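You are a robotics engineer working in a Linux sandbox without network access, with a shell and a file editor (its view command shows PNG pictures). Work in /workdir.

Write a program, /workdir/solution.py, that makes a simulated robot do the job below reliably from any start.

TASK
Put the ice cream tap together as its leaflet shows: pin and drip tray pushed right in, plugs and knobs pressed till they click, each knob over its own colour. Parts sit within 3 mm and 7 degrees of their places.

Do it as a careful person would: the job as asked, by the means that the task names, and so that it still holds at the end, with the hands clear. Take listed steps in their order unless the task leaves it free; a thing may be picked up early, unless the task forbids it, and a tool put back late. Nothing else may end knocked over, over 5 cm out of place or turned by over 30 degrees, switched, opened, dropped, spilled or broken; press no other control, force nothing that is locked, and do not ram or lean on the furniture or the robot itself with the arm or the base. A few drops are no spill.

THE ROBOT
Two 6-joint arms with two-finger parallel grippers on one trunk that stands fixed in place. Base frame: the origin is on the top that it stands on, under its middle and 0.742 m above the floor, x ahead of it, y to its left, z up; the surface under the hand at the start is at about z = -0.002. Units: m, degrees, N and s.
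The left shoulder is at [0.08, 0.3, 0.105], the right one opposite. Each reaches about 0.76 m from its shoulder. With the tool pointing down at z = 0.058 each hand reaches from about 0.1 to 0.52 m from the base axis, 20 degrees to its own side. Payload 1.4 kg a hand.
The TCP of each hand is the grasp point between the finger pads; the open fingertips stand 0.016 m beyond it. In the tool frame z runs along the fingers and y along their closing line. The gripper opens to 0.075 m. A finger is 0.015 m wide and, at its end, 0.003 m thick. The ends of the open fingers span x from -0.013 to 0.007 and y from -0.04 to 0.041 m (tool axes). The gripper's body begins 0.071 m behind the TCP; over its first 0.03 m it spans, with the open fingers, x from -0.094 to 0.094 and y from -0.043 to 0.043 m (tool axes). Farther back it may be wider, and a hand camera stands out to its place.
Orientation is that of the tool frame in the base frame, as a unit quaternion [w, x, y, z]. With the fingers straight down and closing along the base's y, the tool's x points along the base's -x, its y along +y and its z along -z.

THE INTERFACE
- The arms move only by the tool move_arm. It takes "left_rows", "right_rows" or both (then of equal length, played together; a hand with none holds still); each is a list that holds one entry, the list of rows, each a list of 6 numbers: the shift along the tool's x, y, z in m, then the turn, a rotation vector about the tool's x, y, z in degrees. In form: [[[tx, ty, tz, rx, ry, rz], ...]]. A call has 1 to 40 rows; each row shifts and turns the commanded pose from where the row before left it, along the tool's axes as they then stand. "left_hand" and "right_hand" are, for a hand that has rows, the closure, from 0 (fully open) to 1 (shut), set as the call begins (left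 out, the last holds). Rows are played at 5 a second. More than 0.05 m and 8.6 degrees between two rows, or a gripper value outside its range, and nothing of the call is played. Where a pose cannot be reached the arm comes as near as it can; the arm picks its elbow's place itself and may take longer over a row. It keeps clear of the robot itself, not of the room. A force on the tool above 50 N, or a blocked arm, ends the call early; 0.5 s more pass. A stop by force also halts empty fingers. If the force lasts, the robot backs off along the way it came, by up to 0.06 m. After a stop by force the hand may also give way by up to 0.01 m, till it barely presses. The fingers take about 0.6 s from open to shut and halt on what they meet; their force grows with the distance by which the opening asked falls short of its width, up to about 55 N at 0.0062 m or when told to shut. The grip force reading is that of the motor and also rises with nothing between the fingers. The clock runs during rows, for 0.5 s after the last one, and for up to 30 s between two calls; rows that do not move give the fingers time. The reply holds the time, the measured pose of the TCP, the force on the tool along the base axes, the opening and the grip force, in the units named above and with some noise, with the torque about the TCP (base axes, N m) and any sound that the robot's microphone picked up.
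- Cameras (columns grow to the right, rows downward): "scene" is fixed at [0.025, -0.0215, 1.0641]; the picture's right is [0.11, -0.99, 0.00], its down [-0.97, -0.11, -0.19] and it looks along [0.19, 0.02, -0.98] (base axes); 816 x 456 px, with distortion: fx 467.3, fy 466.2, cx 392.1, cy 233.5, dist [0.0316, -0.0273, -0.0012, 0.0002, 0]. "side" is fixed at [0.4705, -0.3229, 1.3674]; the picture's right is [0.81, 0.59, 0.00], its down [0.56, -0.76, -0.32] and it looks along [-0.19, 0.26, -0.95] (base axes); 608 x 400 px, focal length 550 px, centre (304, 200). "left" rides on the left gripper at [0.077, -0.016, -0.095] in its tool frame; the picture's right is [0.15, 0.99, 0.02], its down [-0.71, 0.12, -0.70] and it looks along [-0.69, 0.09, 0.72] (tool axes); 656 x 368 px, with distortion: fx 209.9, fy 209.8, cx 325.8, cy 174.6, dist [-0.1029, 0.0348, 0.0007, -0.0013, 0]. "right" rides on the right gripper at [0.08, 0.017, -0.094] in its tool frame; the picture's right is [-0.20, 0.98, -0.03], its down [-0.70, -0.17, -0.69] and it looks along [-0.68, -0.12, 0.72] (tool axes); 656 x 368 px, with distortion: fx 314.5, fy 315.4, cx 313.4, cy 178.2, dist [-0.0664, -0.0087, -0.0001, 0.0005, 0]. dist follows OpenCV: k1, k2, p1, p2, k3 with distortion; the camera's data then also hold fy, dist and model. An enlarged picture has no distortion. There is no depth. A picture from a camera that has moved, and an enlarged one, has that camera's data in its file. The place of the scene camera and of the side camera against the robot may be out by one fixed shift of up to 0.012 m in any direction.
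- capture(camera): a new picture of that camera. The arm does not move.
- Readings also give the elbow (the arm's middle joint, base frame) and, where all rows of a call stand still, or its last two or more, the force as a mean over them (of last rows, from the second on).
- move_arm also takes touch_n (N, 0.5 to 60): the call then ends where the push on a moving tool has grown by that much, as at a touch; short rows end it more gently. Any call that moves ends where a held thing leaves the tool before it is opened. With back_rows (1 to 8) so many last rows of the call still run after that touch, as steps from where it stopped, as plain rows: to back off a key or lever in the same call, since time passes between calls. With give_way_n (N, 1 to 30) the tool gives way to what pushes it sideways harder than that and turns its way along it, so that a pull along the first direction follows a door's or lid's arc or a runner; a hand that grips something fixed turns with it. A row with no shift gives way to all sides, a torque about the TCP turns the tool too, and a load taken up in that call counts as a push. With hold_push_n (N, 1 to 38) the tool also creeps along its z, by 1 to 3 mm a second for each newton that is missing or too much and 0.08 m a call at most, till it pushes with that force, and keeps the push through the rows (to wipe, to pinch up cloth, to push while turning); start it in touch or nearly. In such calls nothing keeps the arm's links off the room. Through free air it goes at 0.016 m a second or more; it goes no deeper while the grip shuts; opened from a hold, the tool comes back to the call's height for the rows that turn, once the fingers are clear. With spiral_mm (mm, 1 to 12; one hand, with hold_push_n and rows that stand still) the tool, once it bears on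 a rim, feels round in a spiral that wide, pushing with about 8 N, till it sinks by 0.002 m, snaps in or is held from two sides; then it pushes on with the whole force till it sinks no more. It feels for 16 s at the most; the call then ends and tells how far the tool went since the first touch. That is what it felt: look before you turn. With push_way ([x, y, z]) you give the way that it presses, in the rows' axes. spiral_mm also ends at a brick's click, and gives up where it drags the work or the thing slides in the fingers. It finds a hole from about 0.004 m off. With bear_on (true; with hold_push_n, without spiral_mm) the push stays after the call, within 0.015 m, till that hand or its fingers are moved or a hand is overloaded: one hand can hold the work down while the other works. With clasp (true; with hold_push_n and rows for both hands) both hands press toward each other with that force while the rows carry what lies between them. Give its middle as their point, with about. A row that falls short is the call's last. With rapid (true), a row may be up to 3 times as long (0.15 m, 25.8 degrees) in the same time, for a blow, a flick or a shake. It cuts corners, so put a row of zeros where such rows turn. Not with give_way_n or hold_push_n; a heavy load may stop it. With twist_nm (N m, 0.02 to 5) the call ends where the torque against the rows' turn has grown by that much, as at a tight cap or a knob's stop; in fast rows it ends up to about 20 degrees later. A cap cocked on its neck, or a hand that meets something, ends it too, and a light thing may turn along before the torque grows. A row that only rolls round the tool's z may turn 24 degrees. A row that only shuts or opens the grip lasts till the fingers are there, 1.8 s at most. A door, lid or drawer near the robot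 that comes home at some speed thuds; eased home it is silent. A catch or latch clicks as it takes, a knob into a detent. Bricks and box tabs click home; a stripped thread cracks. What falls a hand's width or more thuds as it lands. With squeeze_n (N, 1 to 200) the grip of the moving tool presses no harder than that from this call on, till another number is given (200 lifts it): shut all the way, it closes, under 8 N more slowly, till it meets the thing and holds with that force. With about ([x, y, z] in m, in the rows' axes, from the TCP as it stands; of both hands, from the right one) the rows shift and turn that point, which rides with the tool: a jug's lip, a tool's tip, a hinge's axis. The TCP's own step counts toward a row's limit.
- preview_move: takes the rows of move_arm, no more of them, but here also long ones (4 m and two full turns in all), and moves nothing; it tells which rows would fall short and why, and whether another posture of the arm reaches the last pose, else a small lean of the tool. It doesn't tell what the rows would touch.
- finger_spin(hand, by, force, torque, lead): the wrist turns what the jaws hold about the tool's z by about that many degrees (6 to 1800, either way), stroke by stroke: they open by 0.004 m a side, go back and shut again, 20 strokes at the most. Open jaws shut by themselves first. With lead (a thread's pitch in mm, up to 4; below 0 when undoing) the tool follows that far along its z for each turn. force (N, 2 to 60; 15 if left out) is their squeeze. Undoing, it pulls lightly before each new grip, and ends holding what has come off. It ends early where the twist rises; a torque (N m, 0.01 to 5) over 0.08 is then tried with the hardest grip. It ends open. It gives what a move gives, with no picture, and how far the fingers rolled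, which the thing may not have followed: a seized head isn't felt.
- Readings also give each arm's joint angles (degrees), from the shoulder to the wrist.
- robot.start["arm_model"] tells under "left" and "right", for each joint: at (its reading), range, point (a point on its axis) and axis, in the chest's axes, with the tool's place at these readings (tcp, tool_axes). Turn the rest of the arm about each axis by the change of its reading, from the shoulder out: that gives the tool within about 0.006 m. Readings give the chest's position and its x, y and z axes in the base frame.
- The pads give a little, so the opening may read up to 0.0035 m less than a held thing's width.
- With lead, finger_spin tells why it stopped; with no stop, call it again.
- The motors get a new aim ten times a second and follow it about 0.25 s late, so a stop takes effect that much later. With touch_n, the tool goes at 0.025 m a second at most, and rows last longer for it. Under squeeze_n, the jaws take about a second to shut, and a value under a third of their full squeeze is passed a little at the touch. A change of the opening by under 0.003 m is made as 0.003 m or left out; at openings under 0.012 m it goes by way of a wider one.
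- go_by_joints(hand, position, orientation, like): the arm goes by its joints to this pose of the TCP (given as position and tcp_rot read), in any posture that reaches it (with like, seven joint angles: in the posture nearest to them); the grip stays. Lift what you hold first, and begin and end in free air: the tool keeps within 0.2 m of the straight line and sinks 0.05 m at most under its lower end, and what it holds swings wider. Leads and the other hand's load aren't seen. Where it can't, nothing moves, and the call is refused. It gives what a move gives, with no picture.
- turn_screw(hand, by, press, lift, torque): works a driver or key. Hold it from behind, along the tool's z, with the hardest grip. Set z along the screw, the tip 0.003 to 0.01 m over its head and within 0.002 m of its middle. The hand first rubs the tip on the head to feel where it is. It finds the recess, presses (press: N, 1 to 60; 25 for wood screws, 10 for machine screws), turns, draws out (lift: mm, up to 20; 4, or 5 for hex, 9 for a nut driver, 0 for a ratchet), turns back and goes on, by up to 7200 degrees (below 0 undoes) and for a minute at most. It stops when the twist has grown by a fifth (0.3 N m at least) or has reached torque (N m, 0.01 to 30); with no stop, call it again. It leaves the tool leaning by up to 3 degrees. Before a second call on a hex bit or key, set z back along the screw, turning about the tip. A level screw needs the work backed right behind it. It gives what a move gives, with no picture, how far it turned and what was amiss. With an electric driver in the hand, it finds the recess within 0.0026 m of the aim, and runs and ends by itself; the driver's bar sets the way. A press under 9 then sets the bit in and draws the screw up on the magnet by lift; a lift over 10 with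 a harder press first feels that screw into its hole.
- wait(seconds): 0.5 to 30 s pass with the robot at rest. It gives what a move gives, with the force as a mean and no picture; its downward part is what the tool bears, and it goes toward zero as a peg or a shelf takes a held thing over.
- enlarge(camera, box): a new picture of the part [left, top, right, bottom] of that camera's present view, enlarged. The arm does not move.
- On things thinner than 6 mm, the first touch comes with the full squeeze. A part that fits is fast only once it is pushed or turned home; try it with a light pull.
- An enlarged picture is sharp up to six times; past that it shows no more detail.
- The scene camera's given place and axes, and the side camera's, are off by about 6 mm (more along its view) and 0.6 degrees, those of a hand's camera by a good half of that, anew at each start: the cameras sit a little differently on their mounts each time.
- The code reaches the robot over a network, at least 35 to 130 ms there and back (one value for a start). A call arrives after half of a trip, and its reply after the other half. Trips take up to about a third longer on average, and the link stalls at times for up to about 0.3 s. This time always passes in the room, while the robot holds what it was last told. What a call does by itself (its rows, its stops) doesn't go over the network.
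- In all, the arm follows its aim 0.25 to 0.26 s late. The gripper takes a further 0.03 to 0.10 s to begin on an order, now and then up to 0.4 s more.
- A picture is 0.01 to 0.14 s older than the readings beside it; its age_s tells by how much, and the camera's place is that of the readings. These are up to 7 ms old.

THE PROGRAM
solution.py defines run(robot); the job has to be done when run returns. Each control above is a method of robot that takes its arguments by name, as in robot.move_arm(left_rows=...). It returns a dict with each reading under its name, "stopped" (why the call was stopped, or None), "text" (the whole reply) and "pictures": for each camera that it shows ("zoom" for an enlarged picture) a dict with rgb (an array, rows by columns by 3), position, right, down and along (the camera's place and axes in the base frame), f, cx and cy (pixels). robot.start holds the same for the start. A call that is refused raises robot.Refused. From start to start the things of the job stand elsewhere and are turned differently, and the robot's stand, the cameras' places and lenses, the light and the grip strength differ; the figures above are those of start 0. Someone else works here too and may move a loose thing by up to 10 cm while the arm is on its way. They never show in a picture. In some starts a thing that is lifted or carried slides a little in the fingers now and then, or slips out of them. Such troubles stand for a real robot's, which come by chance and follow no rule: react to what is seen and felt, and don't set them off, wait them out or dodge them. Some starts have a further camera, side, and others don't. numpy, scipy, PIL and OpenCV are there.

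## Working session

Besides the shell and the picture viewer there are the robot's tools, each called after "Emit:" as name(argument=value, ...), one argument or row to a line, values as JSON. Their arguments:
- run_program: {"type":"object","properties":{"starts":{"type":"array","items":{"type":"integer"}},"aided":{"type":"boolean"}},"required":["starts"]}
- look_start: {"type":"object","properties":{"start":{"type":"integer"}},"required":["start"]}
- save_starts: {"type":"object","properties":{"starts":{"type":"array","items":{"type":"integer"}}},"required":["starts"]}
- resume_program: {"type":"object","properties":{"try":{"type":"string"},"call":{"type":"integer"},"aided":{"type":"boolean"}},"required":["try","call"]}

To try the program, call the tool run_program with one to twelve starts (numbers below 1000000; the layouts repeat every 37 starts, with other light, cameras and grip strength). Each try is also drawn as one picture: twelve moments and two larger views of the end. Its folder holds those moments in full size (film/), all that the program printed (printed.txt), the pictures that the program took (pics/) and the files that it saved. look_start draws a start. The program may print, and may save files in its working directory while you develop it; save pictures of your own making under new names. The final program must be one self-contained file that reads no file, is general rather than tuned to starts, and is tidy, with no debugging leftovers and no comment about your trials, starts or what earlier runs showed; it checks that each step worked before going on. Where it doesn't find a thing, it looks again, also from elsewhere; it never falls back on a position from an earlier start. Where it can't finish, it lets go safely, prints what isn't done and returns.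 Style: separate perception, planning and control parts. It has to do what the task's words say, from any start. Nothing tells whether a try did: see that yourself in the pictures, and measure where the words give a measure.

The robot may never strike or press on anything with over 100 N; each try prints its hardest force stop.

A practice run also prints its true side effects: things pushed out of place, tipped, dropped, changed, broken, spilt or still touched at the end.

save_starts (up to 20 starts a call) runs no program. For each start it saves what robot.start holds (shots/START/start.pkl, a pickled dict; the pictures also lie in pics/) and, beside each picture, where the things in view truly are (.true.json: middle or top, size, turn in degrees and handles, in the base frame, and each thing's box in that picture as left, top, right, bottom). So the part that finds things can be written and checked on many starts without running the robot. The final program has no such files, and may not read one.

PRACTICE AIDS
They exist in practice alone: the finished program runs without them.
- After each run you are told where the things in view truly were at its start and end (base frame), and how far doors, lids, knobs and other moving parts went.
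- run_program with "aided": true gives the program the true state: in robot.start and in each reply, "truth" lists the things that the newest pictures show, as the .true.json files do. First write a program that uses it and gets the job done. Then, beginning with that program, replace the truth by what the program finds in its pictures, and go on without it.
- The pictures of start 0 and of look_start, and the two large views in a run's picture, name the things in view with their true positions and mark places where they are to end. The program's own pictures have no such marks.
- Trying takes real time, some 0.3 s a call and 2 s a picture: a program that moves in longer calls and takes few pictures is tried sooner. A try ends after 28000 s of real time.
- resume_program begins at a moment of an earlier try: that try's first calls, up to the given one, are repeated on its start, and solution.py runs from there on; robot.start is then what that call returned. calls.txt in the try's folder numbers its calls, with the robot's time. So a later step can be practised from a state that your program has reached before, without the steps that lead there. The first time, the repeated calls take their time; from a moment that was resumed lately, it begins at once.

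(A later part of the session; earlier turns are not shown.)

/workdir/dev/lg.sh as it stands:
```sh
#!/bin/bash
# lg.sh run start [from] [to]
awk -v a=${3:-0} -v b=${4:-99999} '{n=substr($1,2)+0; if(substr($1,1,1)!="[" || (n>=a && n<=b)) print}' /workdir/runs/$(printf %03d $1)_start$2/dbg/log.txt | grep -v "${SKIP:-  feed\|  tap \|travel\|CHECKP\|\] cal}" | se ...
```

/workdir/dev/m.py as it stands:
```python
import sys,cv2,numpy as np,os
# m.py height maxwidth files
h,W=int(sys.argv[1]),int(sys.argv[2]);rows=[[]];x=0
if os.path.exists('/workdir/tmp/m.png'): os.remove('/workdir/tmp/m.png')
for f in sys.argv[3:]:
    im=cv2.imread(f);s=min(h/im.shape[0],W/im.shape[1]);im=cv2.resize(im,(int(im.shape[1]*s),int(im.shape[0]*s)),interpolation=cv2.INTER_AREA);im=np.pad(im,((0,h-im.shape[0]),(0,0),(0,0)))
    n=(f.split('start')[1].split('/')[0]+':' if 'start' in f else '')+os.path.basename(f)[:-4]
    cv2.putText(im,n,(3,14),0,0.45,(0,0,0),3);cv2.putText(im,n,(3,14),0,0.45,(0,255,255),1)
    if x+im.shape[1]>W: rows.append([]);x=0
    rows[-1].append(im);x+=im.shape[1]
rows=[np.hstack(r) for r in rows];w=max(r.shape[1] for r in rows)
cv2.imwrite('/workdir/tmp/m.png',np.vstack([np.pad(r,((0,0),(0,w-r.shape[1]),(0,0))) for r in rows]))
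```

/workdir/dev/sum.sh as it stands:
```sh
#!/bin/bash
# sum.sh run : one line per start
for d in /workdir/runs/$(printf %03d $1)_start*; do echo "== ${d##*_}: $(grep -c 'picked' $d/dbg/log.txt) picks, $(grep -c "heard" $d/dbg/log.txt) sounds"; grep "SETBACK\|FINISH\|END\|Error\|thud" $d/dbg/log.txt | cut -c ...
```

Emit:
run_program(
  starts=[93,111,112,113,114,115,116,117,118,119,120,121],
)

```text
start 93: the program ran to its end; ended at 1485 s after 1013 calls; force stops 0; side effects: none; picture: runs/027_start93/film.png
truly, at the start (base frame, m): draw valve middle [0.52, -0.233, 0.044], turned -145.0 degrees; draw lever middle [0.248, -0.477, 0.032], turned 83.0 degrees; draw valve middle [0.351, -0.216, 0.044], turned 110.0 degrees; draw lever middle [0.382, -0.179, 0.032], turned 50.0 degrees; draw valve middle [0.41, -0.486, 0.044], turned 77.0 degrees; draw lever middle [0.527, -0.491, 0.032], turned 56.0 degrees; pivot pin middle [0.472, -0.547, 0.006], turned -174.0 degrees; drip tray middle [0.275, -0.338, 0.01], turned -86.0 degrees; lever knob middle [0.397, -0.104, 0.012], turned 12.0 degrees; lever knob middle [0.24, -0.141, 0.012], turned -71.0 degrees; lever knob middle [0.478, -0.156, 0.012], turned -131.0 degrees; bleed plug middle [0.293, -0.096, 0.01], turned -15.0 degrees; bleed plug middle [0.49, -0.106, 0.01], turned 150.0 degrees; glasswasher sump middle [0.318, 0.334, 0.072], turned -91.0 degrees; ice cream tap middle [0.426, -0.346, 0.069], turned -80.0 degrees; leaflet middle [0.567, 0.354, 0.132], turned -82.0 degrees
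truly, at the end (base frame, m): draw valve middle [0.432, -0.288, 0.107], turned -133.0 degrees; draw lever middle [0.415, -0.347, 0.149], turned -80.0 degrees; draw valve middle [0.442, -0.343, 0.107], turned 140.0 degrees; draw lever middle [0.425, -0.403, 0.149], turned -80.0 degrees; draw valve middle [0.451, -0.398, 0.107], turned 43.0 degrees; draw lever middle [0.406, -0.292, 0.149], turned -81.0 degrees; pivot pin middle [0.41, -0.363, 0.126], turned -80.0 degrees; drip tray middle [0.399, -0.352, 0.018], turned -80.0 degrees; lever knob middle [0.399, -0.293, 0.191], turned -156.0 degrees; lever knob middle [0.408, -0.348, 0.191], turned 159.0 degrees; lever knob middle [0.417, -0.404, 0.191], turned 180.0 degrees; bleed plug middle [0.491, -0.392, 0.114], turned -166.0 degrees; bleed plug middle [0.472, -0.281, 0.114], turned 153.0 degrees; glasswasher sump middle [0.318, 0.334, 0.072], turned -91.0 degrees; ice cream tap middle [0.426, -0.346, 0.069], turned -80.0 degrees; leaflet middle [0.567, 0.354, 0.132], turned -82.0 degrees
The tap is put together.

start 111: the program ran to its end; ended at 1278 s after 880 calls; force stops 0; side effects: none; picture: runs/027_start111/film.png
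truly, at the start (base frame, m): draw valve middle [0.157, 0.192, 0.041], turned -23.0 degrees; draw lever middle [0.191, 0.241, 0.03], turned 77.0 degrees; draw valve middle [0.434, 0.16, 0.041], turned 148.0 degrees; draw lever middle [0.126, -0.024, 0.03], turned -4.0 degrees; draw valve middle [0.331, -0.132, 0.041], turned 38.0 degrees; draw lever middle [0.505, -0.099, 0.03], turned -20.0 degrees; pivot pin middle [0.385, -0.19, 0.005], turned -172.0 degrees; drip tray middle [0.228, 0.001, 0.008], turned -73.0 degrees; lever knob middle [0.44, 0.299, 0.015], turned 136.0 degrees; lever knob middle [0.286, 0.232, 0.011], turned 29.0 degrees; lever knob middle [0.248, 0.164, 0.011], turned 163.0 degrees; bleed plug middle [0.197, -0.158, 0.017], turned 73.0 degrees; bleed plug middle [0.37, 0.171, 0.008], turned -67.0 degrees; spindle nut middle [0.287, 0.335, 0.009], turned 130.0 degrees; sump filter middle [0.356, 0.428, 0.026], turned 149.0 degrees; pump roller middle [0.301, -0.432, 0.055], turned 138.0 degrees
truly, at the end (base frame, m): draw valve middle [0.376, 0.073, 0.102], turned -1.0 degrees; draw lever middle [0.361, 0.015, 0.142], turned -79.0 degrees; draw valve middle [0.386, 0.02, 0.102], turned -128.0 degrees; draw lever middle [0.351, 0.069, 0.142], turned -79.0 degrees; draw valve middle [0.396, -0.033, 0.102], turned -19.0 degrees; draw lever middle [0.371, -0.038, 0.142], turned -79.0 degrees; pivot pin middle [0.357, 0.0, 0.12], turned -79.0 degrees; drip tray middle [0.345, 0.011, 0.016], turned -79.0 degrees; lever knob middle [0.344, 0.067, 0.182], turned 125.0 degrees; lever knob middle [0.354, 0.014, 0.182], turned 162.0 degrees; lever knob middle [0.364, -0.039, 0.182], turned -169.0 degrees; bleed plug middle [0.435, -0.026, 0.108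], turned -30.0 degrees; bleed plug middle [0.414, 0.081, 0.108], turned 102.0 degrees; thumb nut middle [0.242, -0.41, 0.1], turned -42.0 degrees; pump cover middle [0.286, -0.449, 0.074], turned -42.0 degrees; thumb nut middle [0.33, -0.488, 0.1], turned -42.0 degrees
The tap is put together.

start 112: the program ran to its end; ended at 1519 s after 1013 calls; force stops 0; side effects: none; picture: runs/027_start112/film.png
truly, at the start (base frame, m): draw valve middle [0.181, 0.241, 0.036], turned -163.0 degrees; draw lever middle [0.319, 0.325, 0.025], turned 22.0 degrees; draw valve middle [0.547, 0.313, 0.036], turned -54.0 degrees; draw lever middle [0.401, -0.09, 0.025], turned -33.0 degrees; draw valve middle [0.162, 0.124, 0.036], turned -24.0 degrees; draw lever middle [0.347, -0.235, 0.025], turned -171.0 degrees; pivot pin middle [0.399, -0.146, -0.001], turned -161.0 degrees; drip tray middle [0.216, 0.014, 0.002], turned -81.0 degrees; lever knob middle [0.389, 0.274, 0.005], turned -154.0 degrees; lever knob middle [0.369, 0.21, 0.009], turned 121.0 degrees; lever knob middle [0.45, 0.237, 0.005], turned 28.0 degrees; bleed plug middle [0.24, 0.357, 0.003], turned 159.0 degrees; bleed plug middle [0.24, 0.286, 0.003], turned -87.0 degrees; thumb nut middle [0.336, -0.343, 0.093], turned -107.0 degrees; sump filter middle [0.432, 0.382, 0.021], turned 118.0 degrees; worn roller middle [0.314, -0.377, 0.049], turned 73.0 degrees
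truly, at the end (base frame, m): draw valve middle [0.397, 0.101, 0.098], turned -167.0 degrees; draw lever middle [0.371, 0.101, 0.139], turned -87.0 degrees; draw valve middle [0.402, -0.009, 0.098], turned 5.0 degrees; draw lever middle [0.374, 0.046, 0.139], turned -88.0 degrees; draw valve middle [0.4, 0.046, 0.098], turned 22.0 degrees; draw lever middle [0.377, -0.009, 0.139], turned -87.0 degrees; pivot pin middle [0.367, 0.031, 0.116], turned -87.0 degrees; drip tray middle [0.358, 0.044, 0.01], turned -87.0 degrees; lever knob middle [0.364, 0.101, 0.18], turned 77.0 degrees; lever knob middle [0.367, 0.046, 0.18], turned 107.0 degrees; lever knob middle [0.369, -0.01, 0.18], turned 152.0 degrees; bleed plug middle [0.443, -0.007, 0.104], turned -169.0 degrees; bleed plug middle [0.437, 0.104, 0.104], turned 73.0 degrees; thumb nut middle [0.302, -0.455, 0.093], turned -107.0 degrees; thumb nut middle [0.336, -0.343, 0.093], turned -107.0 degrees; pump cover middle [0.319, -0.399, 0.068], turned -107.0 degrees
Setback: the plug is not where it was
The tap is put together.

start 113: the program ran to its end; ended at 1535 s after 971 calls; force stops 0; side effects: none; picture: runs/027_start113/film.png
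truly, at the start (base frame, m): draw valve middle [0.161, 0.088, 0.033], turned 163.0 degrees; draw lever middle [0.366, -0.194, 0.023], turned -79.0 degrees; draw valve middle [0.425, -0.192, 0.033], turned 36.0 degrees; draw lever middle [0.13, -0.167, 0.023], turned 35.0 degrees; draw valve middle [0.399, 0.167, 0.033], turned 121.0 degrees; draw lever middle [0.471, 0.059, 0.023], turned -56.0 degrees; pivot pin middle [0.365, -0.243, -0.003], turned -179.0 degrees; drip tray middle [0.146, -0.024, 0.001], turned 177.0 degrees; lever knob middle [0.195, 0.165, 0.003], turned -149.0 degrees; lever knob middle [0.369, 0.206, 0.003], turned -123.0 degrees; lever knob middle [0.342, 0.148, 0.003], turned 159.0 degrees; bleed plug middle [0.155, 0.244, 0.001], turned 155.0 degrees; bleed plug middle [0.237, 0.256, 0.001], turned 37.0 degrees; sump filter middle [0.399, 0.311, 0.021], turned 89.0 degrees; spindle nut middle [0.332, 0.284, 0.0], turned 62.0 degrees; rinse jet middle [0.415, 0.411, 0.0], turned 146.0 degrees
truly, at the end (base frame, m): draw valve middle [0.372, -0.092, 0.095], turned 94.0 degrees; draw lever middle [0.347, -0.093, 0.136], turned -89.0 degrees; draw valve middle [0.371, -0.038, 0.095], turned 21.0 degrees; draw lever middle [0.346, -0.039, 0.136], turned -89.0 degrees; draw valve middle [0.37, 0.017, 0.095], turned 169.0 degrees; draw lever middle [0.345, 0.016, 0.136], turned -89.0 degrees; pivot pin middle [0.339, -0.053, 0.113], turned -89.0 degrees; drip tray middle [0.33, -0.039, 0.009], turned -89.0 degrees; lever knob middle [0.337, 0.016, 0.177], turned 166.0 degrees; lever knob middle [0.339, -0.039, 0.177], turned 166.0 degrees; lever knob middle [0.339, -0.093, 0.177], turned -166.0 degrees; bleed plug middle [0.412, -0.092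, 0.102], turned -54.0 degrees; bleed plug middle [0.41, 0.017, 0.102], turned 76.0 degrees; thumb nut middle [0.218, -0.424, 0.09], turned -54.0 degrees; pump cover middle [0.251, -0.471, 0.065], turned -54.0 degrees; thumb nut middle [0.285, -0.518, 0.09], turned -54.0 degrees
The tap is put together.

start 114: the program ran to its end; ended at 1860 s after 1226 calls; force stops 0; side effects: none; picture: runs/027_start114/film.png
truly, at the start (base frame, m): draw valve middle [0.18, -0.22, 0.038], turned 115.0 degrees; draw lever middle [0.314, 0.131, 0.027], turned 6.0 degrees; draw valve middle [0.277, -0.379, 0.038], turned 42.0 degrees; draw lever middle [0.15, 0.18, 0.027], turned 158.0 degrees; draw valve middle [0.323, 0.231, 0.038], turned 118.0 degrees; draw lever middle [0.421, -0.222, 0.027], turned 83.0 degrees; pivot pin middle [0.359, -0.286, 0.002], turned 160.0 degrees; drip tray middle [0.169, -0.023, 0.005], turned 81.0 degrees; lever knob middle [0.44, 0.054, 0.012], turned 56.0 degrees; lever knob middle [0.509, 0.111, 0.008], turned 129.0 degrees; lever knob middle [0.358, 0.123, 0.008], turned -44.0 degrees; bleed plug middle [0.542, 0.154, 0.005], turned 120.0 degrees; bleed plug middle [0.399, 0.21, 0.005], turned 81.0 degrees; spindle nut middle [0.4, 0.287, 0.005], turned 134.0 degrees; rinse jet middle [0.396, 0.337, 0.004], turned 116.0 degrees; sump filter middle [0.483, 0.267, 0.023], turned 59.0 degrees
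truly, at the end (base frame, m): draw valve middle [0.399, -0.083, 0.101], turned 95.0 degrees; draw lever middle [0.363, -0.132, 0.142], turned -101.0 degrees; draw valve middle [0.388, -0.137, 0.101], turned 38.0 degrees; draw lever middle [0.385, -0.024, 0.142], turned -102.0 degrees; draw valve middle [0.409, -0.029, 0.101], turned 156.0 degrees; draw lever middle [0.374, -0.077, 0.142], turned -101.0 degrees; pivot pin middle [0.364, -0.091, 0.119], turned -101.0 degrees; drip tray middle [0.357, -0.075, 0.013], turned 79.0 degrees; lever knob middle [0.377, -0.022, 0.183], turned 129.0 degrees; lever knob middle [0.367, -0.076, 0.183], turned 82.0 degrees; lever knob middle [0.356, -0.13, 0.183], turned 9.0 degrees; bleed plug middle [0.428, -0.144, 0.107], turned -132.0 degrees; bleed plug middle [0.449, -0.036, 0.107], turned 79.0 degrees; thumb nut middle [0.203, -0.43, 0.102], turned -116.0 degrees; pump cover middle [0.175, -0.485, 0.074], turned -116.0 degrees; roller retainer middle [0.181, -0.488, 0.075], turned -116.0 degrees
Setback: the plug is not seen in the fingers
Setback: the right arm was stopped: stopped in row 6 (right hand): the held thing left the tool; the commanded pose is now the measured one
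Setback: the cocoa knob cannot be seated as it is held
The tap is put together.

start 115: the program ran to its end; ended at 1485 s after 968 calls; force stops 0; side effects: none; picture: runs/027_start115/film.png
truly, at the start (base frame, m): draw valve middle [0.508, -0.162, 0.034], turned -20.0 degrees; draw lever middle [0.252, -0.02, 0.023], turned -81.0 degrees; draw valve middle [0.226, 0.054, 0.034], turned 125.0 degrees; draw lever middle [0.495, -0.123, 0.023], turned 124.0 degrees; draw valve middle [0.379, 0.162, 0.034], turned 127.0 degrees; draw lever middle [0.496, 0.343, 0.023], turned 179.0 degrees; pivot pin middle [0.394, -0.166, -0.001], turned -175.0 degrees; drip tray middle [0.15, 0.034, 0.002], turned 103.0 degrees; lever knob middle [0.442, 0.266, 0.009], turned 108.0 degrees; lever knob middle [0.476, 0.151, 0.004], turned 75.0 degrees; lever knob middle [0.247, 0.144, 0.004], turned 22.0 degrees; bleed plug middle [0.201, 0.215, 0.002], turned 97.0 degrees; bleed plug middle [0.296, 0.294, 0.002], turned 48.0 degrees; sump filter middle [0.371, 0.336, 0.02], turned 86.0 degrees; thumb nut middle [0.293, -0.359, 0.098], turned -74.0 degrees; pump roller middle [0.333, -0.411, 0.052], turned 106.0 degrees
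truly, at the end (base frame, m): draw valve middle [0.385, 0.029, 0.094], turned 80.0 degrees; draw lever middle [0.368, -0.028, 0.134], turned -82.0 degrees; draw valve middle [0.392, -0.024, 0.094], turned 67.0 degrees; draw lever middle [0.36, 0.025, 0.134], turned -82.0 degrees; draw valve middle [0.378, 0.082, 0.094], turned -133.0 degrees; draw lever middle [0.352, 0.078, 0.134], turned -82.0 degrees; pivot pin middle [0.355, 0.01, 0.112], turned -82.0 degrees; drip tray middle [0.345, 0.021, 0.01], turned 98.0 degrees; lever knob middle [0.345, 0.077, 0.174], turned 49.0 degrees; lever knob middle [0.353, 0.024, 0.174], turned -143.0 degrees; lever knob middle [0.361, -0.029, 0.174], turned 128.0 degrees; bleed plug middle [0.431, -0.019, 0.101], turned 72.0 degrees; bleed plug middle [0.416, 0.087, 0.101], turned 82.0 degrees; thumb nut middle [0.293, -0.359, 0.098], turned -74.0 degrees; thumb nut middle [0.328, -0.476, 0.098], turned -74.0 degrees; pump cover middle [0.311, -0.418, 0.071], turned -74.0 degrees
The tap is put together.

start 116: the program ran to its end; ended at 1809 s after 1182 calls; force stops 0; side effects: none; picture: runs/027_start116/film.png
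truly, at the start (base frame, m): draw valve middle [0.268, 0.063, 0.039], turned -87.0 degrees; draw lever middle [0.177, 0.086, 0.029], turned -148.0 degrees; draw valve middle [0.418, -0.158, 0.039], turned -15.0 degrees; draw lever middle [0.46, 0.198, 0.029], turned -114.0 degrees; draw valve middle [0.511, 0.0, 0.039], turned -75.0 degrees; draw lever middle [0.367, 0.129, 0.029], turned -28.0 degrees; pivot pin middle [0.419, -0.242, 0.004], turned -162.0 degrees; drip tray middle [0.271, -0.089, 0.008], turned -78.0 degrees; lever knob middle [0.28, 0.118, 0.01], turned -168.0 degrees; lever knob middle [0.31, 0.156, 0.01], turned -49.0 degrees; lever knob middle [0.454, 0.14, 0.01], turned -131.0 degrees; bleed plug middle [0.243, 0.157, 0.008], turned -11.0 degrees; bleed plug middle [0.389, 0.248, 0.008], turned -32.0 degrees; sump filter middle [0.365, 0.316, 0.024], turned 131.0 degrees; thumb nut middle [0.391, -0.424, 0.101], turned -74.0 degrees; pump roller middle [0.339, -0.316, 0.01], turned 97.0 degrees
truly, at the end (base frame, m): draw valve middle [0.422, -0.078, 0.098], turned -98.0 degrees; draw lever middle [0.385, -0.033, 0.137], turned -76.0 degrees; draw valve middle [0.409, -0.027, 0.098], turned -87.0 degrees; draw lever middle [0.373, 0.018, 0.137], turned -76.0 degrees; draw valve middle [0.396, 0.024, 0.098], turned 34.0 degrees; draw lever middle [0.398, -0.083, 0.137], turned -76.0 degrees; pivot pin middle [0.382, -0.048, 0.115], turned -76.0 degrees; drip tray middle [0.37, -0.036, 0.015], turned -76.0 degrees; lever knob middle [0.366, 0.016, 0.176], turned 72.0 degrees; lever knob middle [0.379, -0.035, 0.176], turned 164.0 degrees; lever knob middle [0.391, -0.085, 0.176], turned 120.0 degrees; bleed plug middle [0.433, 0.033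, 0.104], turned 171.0 degrees; bleed plug middle [0.458, -0.069, 0.104], turned 84.0 degrees; thumb nut middle [0.391, -0.424, 0.101], turned -74.0 degrees; pump cover middle [0.408, -0.482, 0.075], turned -74.0 degrees; roller retainer middle [0.413, -0.48, 0.076], turned -74.0 degrees
Setback: the plug is not where it was
Setback: the pin cannot be seated as it is held
The tap is put together.

start 117: the program ran to its end; ended at 1393 s after 932 calls; force stops 0; side effects: none; picture: runs/027_start117/film.png
truly, at the start (base frame, m): draw valve middle [0.315, 0.082, 0.036], turned -175.0 degrees; draw lever middle [0.547, -0.13, 0.025], turned -30.0 degrees; draw valve middle [0.213, 0.034, 0.036], turned 171.0 degrees; draw lever middle [0.295, 0.147, 0.025], turned -133.0 degrees; draw valve middle [0.31, -0.205, 0.036], turned 178.0 degrees; draw lever middle [0.394, -0.208, 0.025], turned -174.0 degrees; pivot pin middle [0.421, -0.278, 0.0], turned -163.0 degrees; drip tray middle [0.207, -0.159, 0.003], turned -90.0 degrees; lever knob middle [0.254, 0.088, 0.006], turned -118.0 degrees; lever knob middle [0.433, 0.145, 0.006], turned 118.0 degrees; lever knob middle [0.45, 0.254, 0.006], turned 49.0 degrees; bleed plug middle [0.338, 0.193, 0.004], turned -105.0 degrees; bleed plug middle [0.383, 0.22, 0.004], turned -68.0 degrees; sump filter middle [0.433, 0.359, 0.021], turned 116.0 degrees; spindle nut middle [0.317, 0.315, 0.004], turned 109.0 degrees; rinse jet middle [0.367, 0.379, 0.002], turned 95.0 degrees
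truly, at the end (base frame, m): draw valve middle [0.41, 0.003, 0.096], turned -160.0 degrees; draw lever middle [0.394, -0.055, 0.136], turned -80.0 degrees; draw valve middle [0.429, -0.103, 0.096], turned 139.0 degrees; draw lever middle [0.385, -0.002, 0.136], turned -80.0 degrees; draw valve middle [0.419, -0.05, 0.096], turned 145.0 degrees; draw lever middle [0.405, -0.108, 0.136], turned -80.0 degrees; pivot pin middle [0.39, -0.071, 0.114], turned -79.0 degrees; drip tray middle [0.379, -0.058, 0.011], turned -80.0 degrees; lever knob middle [0.378, -0.004, 0.176], turned 160.0 degrees; lever knob middle [0.387, -0.056, 0.176], turned 160.0 degrees; lever knob middle [0.398, -0.109, 0.176], turned 131.0 degrees; bleed plug middle [0.468, -0.096, 0.103], turned 70.0 degrees; bleed plug middle [0.448, 0.01, 0.103], turned 82.0 degrees; thumb nut middle [0.346, -0.437, 0.1], turned -74.0 degrees; pump cover middle [0.363, -0.497, 0.073], turned -74.0 degrees; roller retainer middle [0.369, -0.495, 0.074], turned -74.0 degrees
The tap is put together.

start 118: the program ran to its end; ended at 1751 s after 1135 calls; force stops 0; side effects: none; picture: runs/027_start118/film.png
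truly, at the start (base frame, m): draw valve middle [0.129, -0.004, 0.043], turned -144.0 degrees; draw lever middle [0.2, 0.015, 0.031], turned 111.0 degrees; draw valve middle [0.15, -0.068, 0.043], turned -97.0 degrees; draw lever middle [0.381, -0.384, 0.031], turned -70.0 degrees; draw valve middle [0.131, -0.148, 0.043], turned -176.0 degrees; draw lever middle [0.324, 0.089, 0.031], turned -40.0 degrees; pivot pin middle [0.439, -0.314, 0.004], turned -174.0 degrees; drip tray middle [0.253, -0.128, 0.008], turned -80.0 degrees; lever knob middle [0.453, 0.119, 0.01], turned -30.0 degrees; lever knob middle [0.431, 0.072, 0.01], turned -103.0 degrees; lever knob middle [0.355, 0.026, 0.01], turned -89.0 degrees; bleed plug middle [0.27, 0.103, 0.008], turned 82.0 degrees; bleed plug middle [0.403, 0.197, 0.008], turned -25.0 degrees; sump filter middle [0.438, 0.25, 0.025], turned 61.0 degrees; rinse jet middle [0.359, 0.333, 0.006], turned 102.0 degrees; rinse jet middle [0.316, 0.293, 0.006], turned 62.0 degrees
truly, at the end (base frame, m): draw valve middle [0.411, -0.056, 0.11], turned 174.0 degrees; draw lever middle [0.384, -0.062, 0.154], turned -79.0 degrees; draw valve middle [0.434, -0.172, 0.11], turned 164.0 degrees; draw lever middle [0.407, -0.178, 0.154], turned -79.0 degrees; draw valve middle [0.423, -0.114, 0.11], turned 167.0 degrees; draw lever middle [0.395, -0.12, 0.154], turned -79.0 degrees; pivot pin middle [0.391, -0.136, 0.13], turned -79.0 degrees; drip tray middle [0.378, -0.121, 0.016], turned -79.0 degrees; lever knob middle [0.376, -0.063, 0.199], turned 101.0 degrees; lever knob middle [0.388, -0.121, 0.199], turned 71.0 degrees; lever knob middle [0.399, -0.18, 0.199], turned -145.0 degrees; bleed plug middle [0.454, -0.047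, 0.117], turned 89.0 degrees; bleed plug middle [0.476, -0.164, 0.117], turned 80.0 degrees; thumb nut middle [0.332, -0.498, 0.098], turned -46.0 degrees; rinse arm middle [0.307, 0.372, 0.008], turned -170.0 degrees; pump cover middle [0.373, -0.541, 0.072], turned -46.0 degrees
Setback: the berry knob is not where it was
The tap is put together.

start 119: the program ran to its end; ended at 1469 s after 964 calls; force stops 0; side effects: none; picture: runs/027_start119/film.png
truly, at the start (base frame, m): draw valve middle [0.234, 0.172, 0.036], turned -51.0 degrees; draw lever middle [0.386, -0.11, 0.025], turned -153.0 degrees; draw valve middle [0.165, -0.172, 0.036], turned -37.0 degrees; draw lever middle [0.39, 0.19, 0.025], turned -123.0 degrees; draw valve middle [0.156, 0.209, 0.036], turned 0.0 degrees; draw lever middle [0.328, -0.262, 0.025], turned 149.0 degrees; pivot pin middle [0.353, -0.157, 0.0], turned 176.0 degrees; drip tray middle [0.165, 0.03, 0.003], turned -73.0 degrees; lever knob middle [0.263, 0.216, 0.006], turned 84.0 degrees; lever knob middle [0.33, 0.246, 0.006], turned -118.0 degrees; lever knob middle [0.178, 0.256, 0.006], turned 1.0 degrees; bleed plug middle [0.294, 0.316, 0.004], turned 20.0 degrees; bleed plug middle [0.498, 0.351, 0.004], turned 0.0 degrees; thumb nut middle [0.224, -0.373, 0.098], turned -75.0 degrees; sump filter middle [0.382, 0.393, 0.022], turned 86.0 degrees; pump roller middle [0.213, -0.315, 0.005], turned 62.0 degrees
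truly, at the end (base frame, m): draw valve middle [0.355, 0.031, 0.097], turned -53.0 degrees; draw lever middle [0.322, 0.08, 0.137], turned -81.0 degrees; draw valve middle [0.363, -0.023, 0.097], turned -35.0 degrees; draw lever middle [0.329, 0.027, 0.137], turned -82.0 degrees; draw valve middle [0.346, 0.084, 0.097], turned -8.0 degrees; draw lever middle [0.337, -0.027, 0.137], turned -82.0 degrees; pivot pin middle [0.324, 0.012, 0.115], turned -82.0 degrees; drip tray middle [0.314, 0.023, 0.011], turned -82.0 degrees; lever knob middle [0.315, 0.079, 0.178], turned 114.0 degrees; lever knob middle [0.322, 0.026, 0.178], turned 157.0 degrees; lever knob middle [0.33, -0.028, 0.178], turned 112.0 degrees; bleed plug middle [0.385, 0.09, 0.103], turned 76.0 degrees; bleed plug middle [0.401, -0.017, 0.103], turned 87.0 degrees; thumb nut middle [0.224, -0.373, 0.098], turned -75.0 degrees; pump cover middle [0.239, -0.432, 0.071], turned -75.0 degrees; thumb nut middle [0.255, -0.49, 0.098], turned -75.0 degrees
The tap is put together.

start 120: the program ran to its end; ended at 1980 s after 900 calls; force stops 0; side effects: none; picture: runs/027_start120/film.png
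truly, at the start (base frame, m): draw valve middle [0.193, 0.127, 0.039], turned -1.0 degrees; draw lever middle [0.26, -0.187, 0.028], turned 61.0 degrees; draw valve middle [0.477, 0.285, 0.039], turned -156.0 degrees; draw lever middle [0.516, -0.073, 0.028], turned -33.0 degrees; draw valve middle [0.295, 0.226, 0.039], turned 172.0 degrees; draw lever middle [0.259, 0.027, 0.028], turned 64.0 degrees; pivot pin middle [0.396, -0.213, 0.003], turned -178.0 degrees; drip tray middle [0.139, -0.038, 0.006], turned 71.0 degrees; lever knob middle [0.252, 0.191, 0.009], turned -40.0 degrees; lever knob middle [0.266, 0.102, 0.013], turned 125.0 degrees; lever knob middle [0.389, 0.202, 0.009], turned 47.0 degrees; bleed plug middle [0.231, 0.294, 0.007], turned 102.0 degrees; bleed plug middle [0.378, 0.154, 0.007], turned 165.0 degrees; thumb nut middle [0.317, -0.366, 0.097], turned -86.0 degrees; sump filter middle [0.4, 0.384, 0.026], turned 91.0 degrees; pump roller middle [0.344, -0.423, 0.053], turned 94.0 degrees
truly, at the end (base frame, m): draw valve middle [0.405, -0.051, 0.102], turned -105.0 degrees; draw lever middle [0.302, -0.242, 0.013], turned 7.0 degrees; draw valve middle [0.402, 0.005, 0.102], turned -129.0 degrees; draw lever middle [0.544, -0.128, 0.005], turned 123.0 degrees; draw valve middle [0.4, 0.06, 0.102], turned -154.0 degrees; draw lever middle [0.374, 0.059, 0.143], turned -88.0 degrees; pivot pin middle [0.4, -0.211, 0.003], turned -180.0 degrees; drip tray middle [0.139, -0.038, 0.006], turned 71.0 degrees; lever knob middle [0.252, 0.191, 0.009], turned -40.0 degrees; lever knob middle [0.266, 0.102, 0.013], turned 125.0 degrees; lever knob middle [0.389, 0.202, 0.009], turned 47.0 degrees; bleed plug middle [0.44, 0.061, 0.108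], turned 92.0 degrees; bleed plug middle [0.444, -0.049, 0.108], turned -177.0 degrees; thumb nut middle [0.317, -0.366, 0.097], turned -86.0 degrees; thumb nut middle [0.326, -0.483, 0.097], turned -86.0 degrees; pump cover middle [0.321, -0.425, 0.071], turned -86.0 degrees
Setback: the plug is not where it was
Setback: the right arm was stopped: stopped in row 3 (right hand): the held thing left the tool; the commanded pose is now the measured one
Setback: the left arm was stopped: stopped in row 4 (left hand): the held thing left the tool; the commanded pose is now the measured one
Setback: a part is not in sight
Setback: the lever cannot be brought to its seat
Setback: the lever cannot be brought to its seat
Not done: lever, lever, pin, vanilla knob, berry knob, cocoa knob, drip tray

start 121: the program ran to its end; ended at 1697 s after 1102 calls; force stops 0; side effects: none; picture: runs/027_start121/film.png
truly, at the start (base frame, m): draw valve middle [0.351, 0.116, 0.035], turned -70.0 degrees; draw lever middle [0.479, 0.104, 0.024], turned -74.0 degrees; draw valve middle [0.151, -0.128, 0.035], turned 50.0 degrees; draw lever middle [0.485, -0.118, 0.024], turned 79.0 degrees; draw valve middle [0.619, 0.206, 0.035], turned 1.0 degrees; draw lever middle [0.196, -0.183, 0.024], turned 85.0 degrees; pivot pin middle [0.326, -0.288, -0.003], turned -169.0 degrees; drip tray middle [0.233, -0.064, 0.001], turned -93.0 degrees; lever knob middle [0.162, 0.005, 0.003], turned -166.0 degrees; lever knob middle [0.481, 0.031, 0.003], turned -50.0 degrees; lever knob middle [0.482, 0.172, 0.003], turned 86.0 degrees; bleed plug middle [0.27, 0.115, 0.001], turned 172.0 degrees; bleed plug middle [0.392, 0.175, 0.001], turned 153.0 degrees;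 sump filter middle [0.441, 0.26, 0.017], turned 121.0 degrees; rinse jet middle [0.413, 0.33, 0.0], turned 51.0 degrees; spindle nut middle [0.349, 0.307, 0.0], turned 101.0 degrees
truly, at the end (base frame, m): draw valve middle [0.379, -0.144, 0.1], turned -136.0 degrees; draw lever middle [0.362, -0.026, 0.143], turned -95.0 degrees; draw valve middle [0.384, -0.086, 0.1], turned 11.0 degrees; draw lever middle [0.356, -0.084, 0.143], turned -95.0 degrees; draw valve middle [0.389, -0.029, 0.1], turned 5.0 degrees; draw lever middle [0.351, -0.141, 0.143], turned -95.0 degrees; pivot pin middle [0.348, -0.099, 0.119], turned -95.0 degrees; drip tray middle [0.34, -0.082, 0.009], turned -95.0 degrees; lever knob middle [0.354, -0.025, 0.186], turned 101.0 degrees; lever knob middle [0.349, -0.084, 0.186], turned -144.0 degrees; lever knob middle [0.344, -0.14, 0.186], turned 108.0 degrees; bleed plug middle [0.43, -0.033, 0.107], turned 68.0 degrees; bleed plug middle [0.42, -0.147, 0.107], turned -103.0 degrees; thumb nut middle [0.123, -0.44, 0.095], turned -50.0 degrees; thumb nut middle [0.202, -0.533, 0.095], turned -50.0 degrees; pump cover middle [0.162, -0.486, 0.068], turned -50.0 degrees
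Setback: the cocoa knob is not where it was
The tap is put together.
```

```bash
cd /workdir && dev/sum.sh 27 | grep "==" | tr '\n' ' '; echo; export SKIP="  feed\|  tap \|CHECKP\|\] cal\|settled\|press\|travel\|!! move_arm {'head pan, tilt': \[[-0-9., ]*\]}"; W=230 dev/lg.sh 27 120 480 900 | head -120
```

```text
== start111: 13 picks, 5 sounds == start112: 15 picks, 5 sounds == start113: 15 picks, 5 sounds == start114: 19 picks, 6 sounds == start115: 15 picks, 5 sounds == start116: 17 picks, 5 sounds == start117: 13 picks, 5 sounds == start118: 18 picks, 5 sounds == start119: 14 picks, 5 sounds == start120: 10 picks, 2 sounds == start121: 18 picks, 5 sounds == start93: 17 picks, 5 sounds 
[498 915s] stock [('valve', 0.78), ('valve', 0.75), ('valve', 0.7), ('plug', 0.72), ('plug', 0.72), ('drip ', 0.9), ('vanil', 0.57), ('berry', 0.79), ('cocoa', 0.75), ('pin', 0.49), ('lever', 0.56), ('lever', 0.4), ('lever', 0.37)
[502 952s] recognise pin 0.52 0.0 [0.322 -0.221 0.006] (0.52, ([-0.1, 0.3, 1.5, -0.7, 0.1, -0. ]))
[506 964s] recognise lever 0.39 -0.0 [0.294 -0.23 0.008] (0.27, ([-3. , 1.5, -2.4, -0.3, 0.4, -90. ]))
[510 978s] recognise lever 0.66 1.0 [0.512 -0.092 0.008] (0.31, ([-1.1, 5. , 0. , 0. , 0.1, -1.4]))
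[514 990s] recognise lever 0.29 -0.0 [0.296 -0.236 0.008] None
[518 1000s] recognise lever 0.33 -0.0 [0.295 -0.232 0.008] None
[523 1022s] recognise lever 0.24 -0.0 [0.077 -0.195 0.008] None
[527 1034s] recognise lever 0.2 0.0 [0.033 -0.184 0.006] None
[531 1045s] recognise lever 0.23 -0.0 [0.244 -0.492 0.008] None
[535 1058s] seated 0.16 133 [25. 0. 0.]
[535 1058s] checked lever False False False
[537 1058s] seated 0.15 194 [25. 0. 0.]
[537 1058s] checked lever False False False
[539 1058s] seated 0.18 210 [25. 0. 0.]
[539 1058s] checked lever False False False
[539 1058s] transfer lever [-33. 55. 114.6] left 3.4 lean -15 (1, ([0.175, 0.125, -0.004]), 0.012041816646438306, 0.01)
[542 1070s] recognise lever 0.67 1.0 [0.267 0.018 0.008] (0.67, ([3. , -0.1, 0.2, -0.1, 0. , 0.3]))
[551 1083s] picked lever miss 2.5 width 10.6
[554 1086s] held 0.65 104 [1.9 -0.3 -1.1 0.2 0.1 -0.3] [84. 96. 114. -14. -2. 37. 20.]
[558 1098s] held 0.64 104 [-0.1 -0. 0.2 -0. 0.1 0.1] [97. 96.]
[570 1112s] transfer lever [-33. 55. 114.6] left 0.7 lean 30 None
[574 1123s] recognise lever 0.77 1.0 [0.177 0.124 0.009] (0.76, ([0.5, 0.2, -0.8, 0.3, 0. , 0.7]))
[580 1132s] picked lever miss 0.6 width 10.8
[583 1134s] held 0.75 88 [-1.3 -0.4 0.4 0. 0.5 -0. ] [76. 96.]
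[589 1145s] twin lever 112 63
[589 1145s] held 0.55 126 [1.1 0.3 -0.5 1.4 -2.7 2.4] [112. 111. 111. -53. -75. -62. -84.]
[589 1145s] offset [41.275 1.65 3.436]
[601 1159s] held 0.59 120 [-0.1 0.1 0.2 -0. -0.1 -0. ] [124. 125. 125. -53. -35. -41. -44.]
[601 1159s] offset [27.35 0.472 0.341]
[615 1178s] held 0.57 97 [-0.2 -0.1 0.1 -0.7 0.6 -0.9] [93. 88. 86. -15. -31. -41. -45.]
[615 1178s] offset [-0.921 0.636 1.24 ]
[622 1187s] seated 0.57 123 [-0.841 0.538 0.224]
[622 1187s] transfer lever [-33. -55. 114.6] left 11.7 lean 60 (1, ([0.235, -0.07 , -0.004]), 0.012041418020551127, 0.01)
[626 1199s] recognise lever 0.64 1.0 [0.513 -0.093 0.008] (0.64, ([-0.5, -2.2, -0.1, -0. , -0. , -1. ]))
[632 1208s] strain 7.7 [2.6 0.2 -0.7]
[635 1212s] picked lever miss 10.9 width 10.8
[636 1214s] strain 9.9 [-1.2 -0.8 -2.1]
[637 1215s] !! move_arm {'stopped': 'stopped in row 4 (left hand): the held thing left the tool; the commanded pose is now the measured one', 'stopped in row 4 (left hand)': 'the held thing left the tool; the commanded pose is now
[637 1215s] SETBACK the left arm was stopped: stopped in row 4 (left hand): the held thing left the tool; the commanded pose is now the measured one
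[641 1220s] renewed True [-0.17 -0.63 0.17 -0.16 0.26 -0.01]
[691 1338s] seated 0.63 144 [-0.553 0.418 0.192]
[691 1338s] checked lever True True True
[691 1338s] stock [('valve', 0.78), ('valve', 0.75), ('valve', 0.7), ('plug', 0.72), ('plug', 0.72), ('lever', 0.56), ('drip ', 0.88), ('vanil', 0.64), ('berry', 0.73), ('cocoa', 0.77), ('pin', 0.53), ('lever', 0.46), ('lever', 0.
[696 1379s] recognise lever 0.38 -0.0 [0.527 -0.132 0.006] (0.38, ([-0.1, 0.1, -0.3, 0.1, -0. , 0. ]))
[700 1393s] recognise lever 0.38 -0.0 [0.296 -0.23 0.008] (0.38, ([0. , -0.7, -0.9, 1.1, 0. , 0. ]))
[705 1409s] recognise lever 0.36 -0.0 [0.526 -0.13 0.007] None
[709 1422s] recognise lever 0.39 -0.0 [0.526 -0.131 0.006] None
[713 1434s] recognise lever 0.37 -0.0 [0.294 -0.231 0.008] None
[717 1445s] recognise lever 0.2 -0.0 [0.598 -0.315 0.008] None
[721 1457s] recognise lever 0.11 0.0 [0.284 -0.259 0.006] None
[725 1469s] seated 0.17 136 [25. 0. 0.]
[725 1469s] checked lever False False False
[727 1469s] seated 0.18 197 [25. 0. 0.]
[727 1469s] checked lever False False False
[727 1469s] SETBACK a part is not in sight
[758 1534s] renewed True [0.4 -0.33 0.41 -0.19 -0.68 0.6 ]
[780 1588s] seated 0.7 139 [-0.564 0.412 0.173]
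[780 1588s] checked lever True True True
[780 1588s] stock [('valve', 0.78), ('valve', 0.75), ('valve', 0.7), ('plug', 0.72), ('plug', 0.72), ('lever', 0.56), ('drip ', 0.89), ('vanil', 0.59), ('berry', 0.73), ('cocoa', 0.75), ('pin', 0.52), ('lever', 0.45)]
[785 1629s] recognise lever 0.33 -0.0 [0.526 -0.131 0.007] (0.33, ([0.1, 0.1, -0. , 0.1, 0.8, -0. ]))
[789 1642s] recognise lever 0.41 -0.0 [0.527 -0.132 0.007] None
[793 1656s] recognise lever 0.13 -0.0 [0.25 -0.356 0.008] None
[797 1668s] recognise lever 0.12 0.0 [0.103 0.2 0.008] None
[802 1686s] recognise lever 0.15 0.0 [0.088 -0.231 0.008] None
[806 1698s] seated 0.2 148 [25. 0. 0.]
[806 1698s] checked lever False False False
[808 1698s] seated 0.15 190 [25. 0. 0.]
[808 1698s] checked lever False False False
[808 1698s] SETBACK the lever cannot be brought to its seat
[860 1820s] seated 0.65 136 [-0.559 0.381 0.123]
[860 1820s] checked lever True True True
[860 1820s] stock [('valve', 0.78), ('valve', 0.75), ('valve', 0.7), ('plug', 0.72), ('plug', 0.72), ('lever', 0.56), ('drip ', 0.88), ('vanil', 0.63), ('berry', 0.78), ('cocoa', 0.7), ('pin', 0.53), ('lever', 0.47), ('lever', 0.3
[864 1858s] recognise lever 0.35 -0.0 [0.526 -0.131 0.007] (0.35, ([0.1, -0. , 0.1, 0.1, 0. , 0. ]))
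[868 1869s] recognise lever 0.23 0.0 [0.436 0.481 0.009] (0.23, ([-0.6, 0.4, 1.3, 1.2, -0.1, 0. ]))
[872 1881s] recognise lever 0.36 -0.0 [0.527 -0.132 0.007] None
[876 1894s] recognise lever 0.4 -0.0 [0.525 -0.13 0.007] None
[880 1906s] recognise lever 0.16 -0.0 [0.278 -0.25 0.007] None
[884 1922s] recognise lever 0.25 -0.0 [0.081 -0.194 0.007] None
[889 1943s] recognise lever 0.19 -0.0 [0.091 0.191 0.007] None
[894 1961s] seated 0.19 137 [25. 0. 0.]
[894 1961s] checked lever False False False
[896 1961s] seated 0.17 150 [25. 0. 0.]
[896 1961s] checked lever False False False
[896 1961s] SETBACK the lever cannot be brought to its seat
[900 1980s] FINISH ['lever', 'lever', 'pin', 'vanilla knob', 'berry knob', 'cocoa knob', 'drip tray']
[900 1980s] END real 2403 cpu 639 pics 289
```

```bash
cd /workdir && export SKIP="  tap \|CHECKP\|\] cal\|settled\|press\|!! move_arm {'head pan, tilt': \[[-0-9., ]*\]}"; W=200 dev/lg.sh 27 120 425 446 | tail -22; echo; W=200 dev/lg.sh 27 120 622 637; d=runs/027_start120/dbg; python3 dev/m.py 300 1500 $d/0506_rec.jpg $d/0700_rec.jpg $d/0696_rec.jpg $d/0626_rec.jpg
```

```text
[425 768s] feed 3.0 reached -0.4 push -3.1 behind 2.2 [0.1 -0.2 -0.1 -0. -0.4 0.1]
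[426 769s] feed 6.0 reached 2.3 push 1.4 behind 3.3 [-0.6 0.4 0.3 0. -0.2 0. ]
[427 770s] feed 9.0 reached 4.2 push 1.7 behind 6.4 [-0.3 -0.5 0.1 -0. -0.1 0.1]
[428 771s] feed 12.0 reached 4.5 push 3.6 behind 8.0 [-0.7 0.1 0.3 0. -0.7 -0.2]
[431 775s] !! move_arm {'heard': 'snap'}
[436 779s] seated 0.56 42 [0.254 0.1 0.129]
[436 779s] transfer lever [-33. 55. 114.6] right 1.4 lean -30 None
[439 792s] travel right [1, 2, 2] [4. 15. 18. 77. 22. 42.] lack [0.4 1.1 -0. -0.7 0.1 0.1]
[440 792s] recognise lever 0.65 1.0 [0.261 -0.198 0.008] (0.65, ([2.7, 0.7, 0.1, 0.1, -0.1, -1. ]))
[442 795s] feed 12.0 reached 11.4 push 1.0 behind 0.5 [-0.1 0.3 -0. -0.3 0.2 0.3]
[443 797s] feed 24.0 reached 22.9 push 0.2 behind 1.5 [0. 0.6 0. 0. 0.2 0. ]
[444 798s] feed 34.0 reached 34.8 push 1.5 behind 0.6 [0.1 0.3 0.1 -0.1 -0.1 -0.1]
[445 799s] feed 40.0 reached 40.0 push 1.7 behind 0.4 [-0.1 0.2 -0. -0.1 -0.1 -0.1]
[446 801s] picked lever miss 0.3 width 10.6

[622 1187s] seated 0.57 123 [-0.841 0.538 0.224]
[622 1187s] transfer lever [-33. -55. 114.6] left 11.7 lean 60 (1, ([0.235, -0.07 , -0.004]), 0.012041418020551127, 0.01)
[625 1199s] travel left [3, 3, 2] [-23. 50. -39. 50. -54. 53.] lack [0. 0.4 0. 0.7 -0.2 0.2]
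[626 1199s] recognise lever 0.64 1.0 [0.513 -0.093 0.008] (0.64, ([-0.5, -2.2, -0.1, -0. , -0. , -1. ]))
[629 1204s] feed 12.0 reached 24.6 push 2.6 behind 6.6 [2.7 -4. -2.9 0.5 0.3 -1. ]
[630 1206s] feed 34.0 reached 50.1 push 2.5 behind 4.9 [3.5 -4.9 -3.8 0.6 0.8 -1.2]
[631 1207s] feed 40.0 reached 43.4 push 0.6 behind -6.0 [1.3 -1. -1.4 0.1 0.4 -0.4]
[632 1208s] strain 7.7 [2.6 0.2 -0.7]
[635 1212s] picked lever miss 10.9 width 10.8
[636 1214s] strain 9.9 [-1.2 -0.8 -2.1]
[637 1215s] !! move_arm {'stopped': 'stopped in row 4 (left hand): the held thing left the tool; the commanded pose is now the measured one', 'stopped in row 4 (left hand)': 'the held thing left the t
[637 1215s] SETBACK the left arm was stopped: stopped in row 4 (left hand): the held thing left the tool; the commanded pose is now the measured one
```

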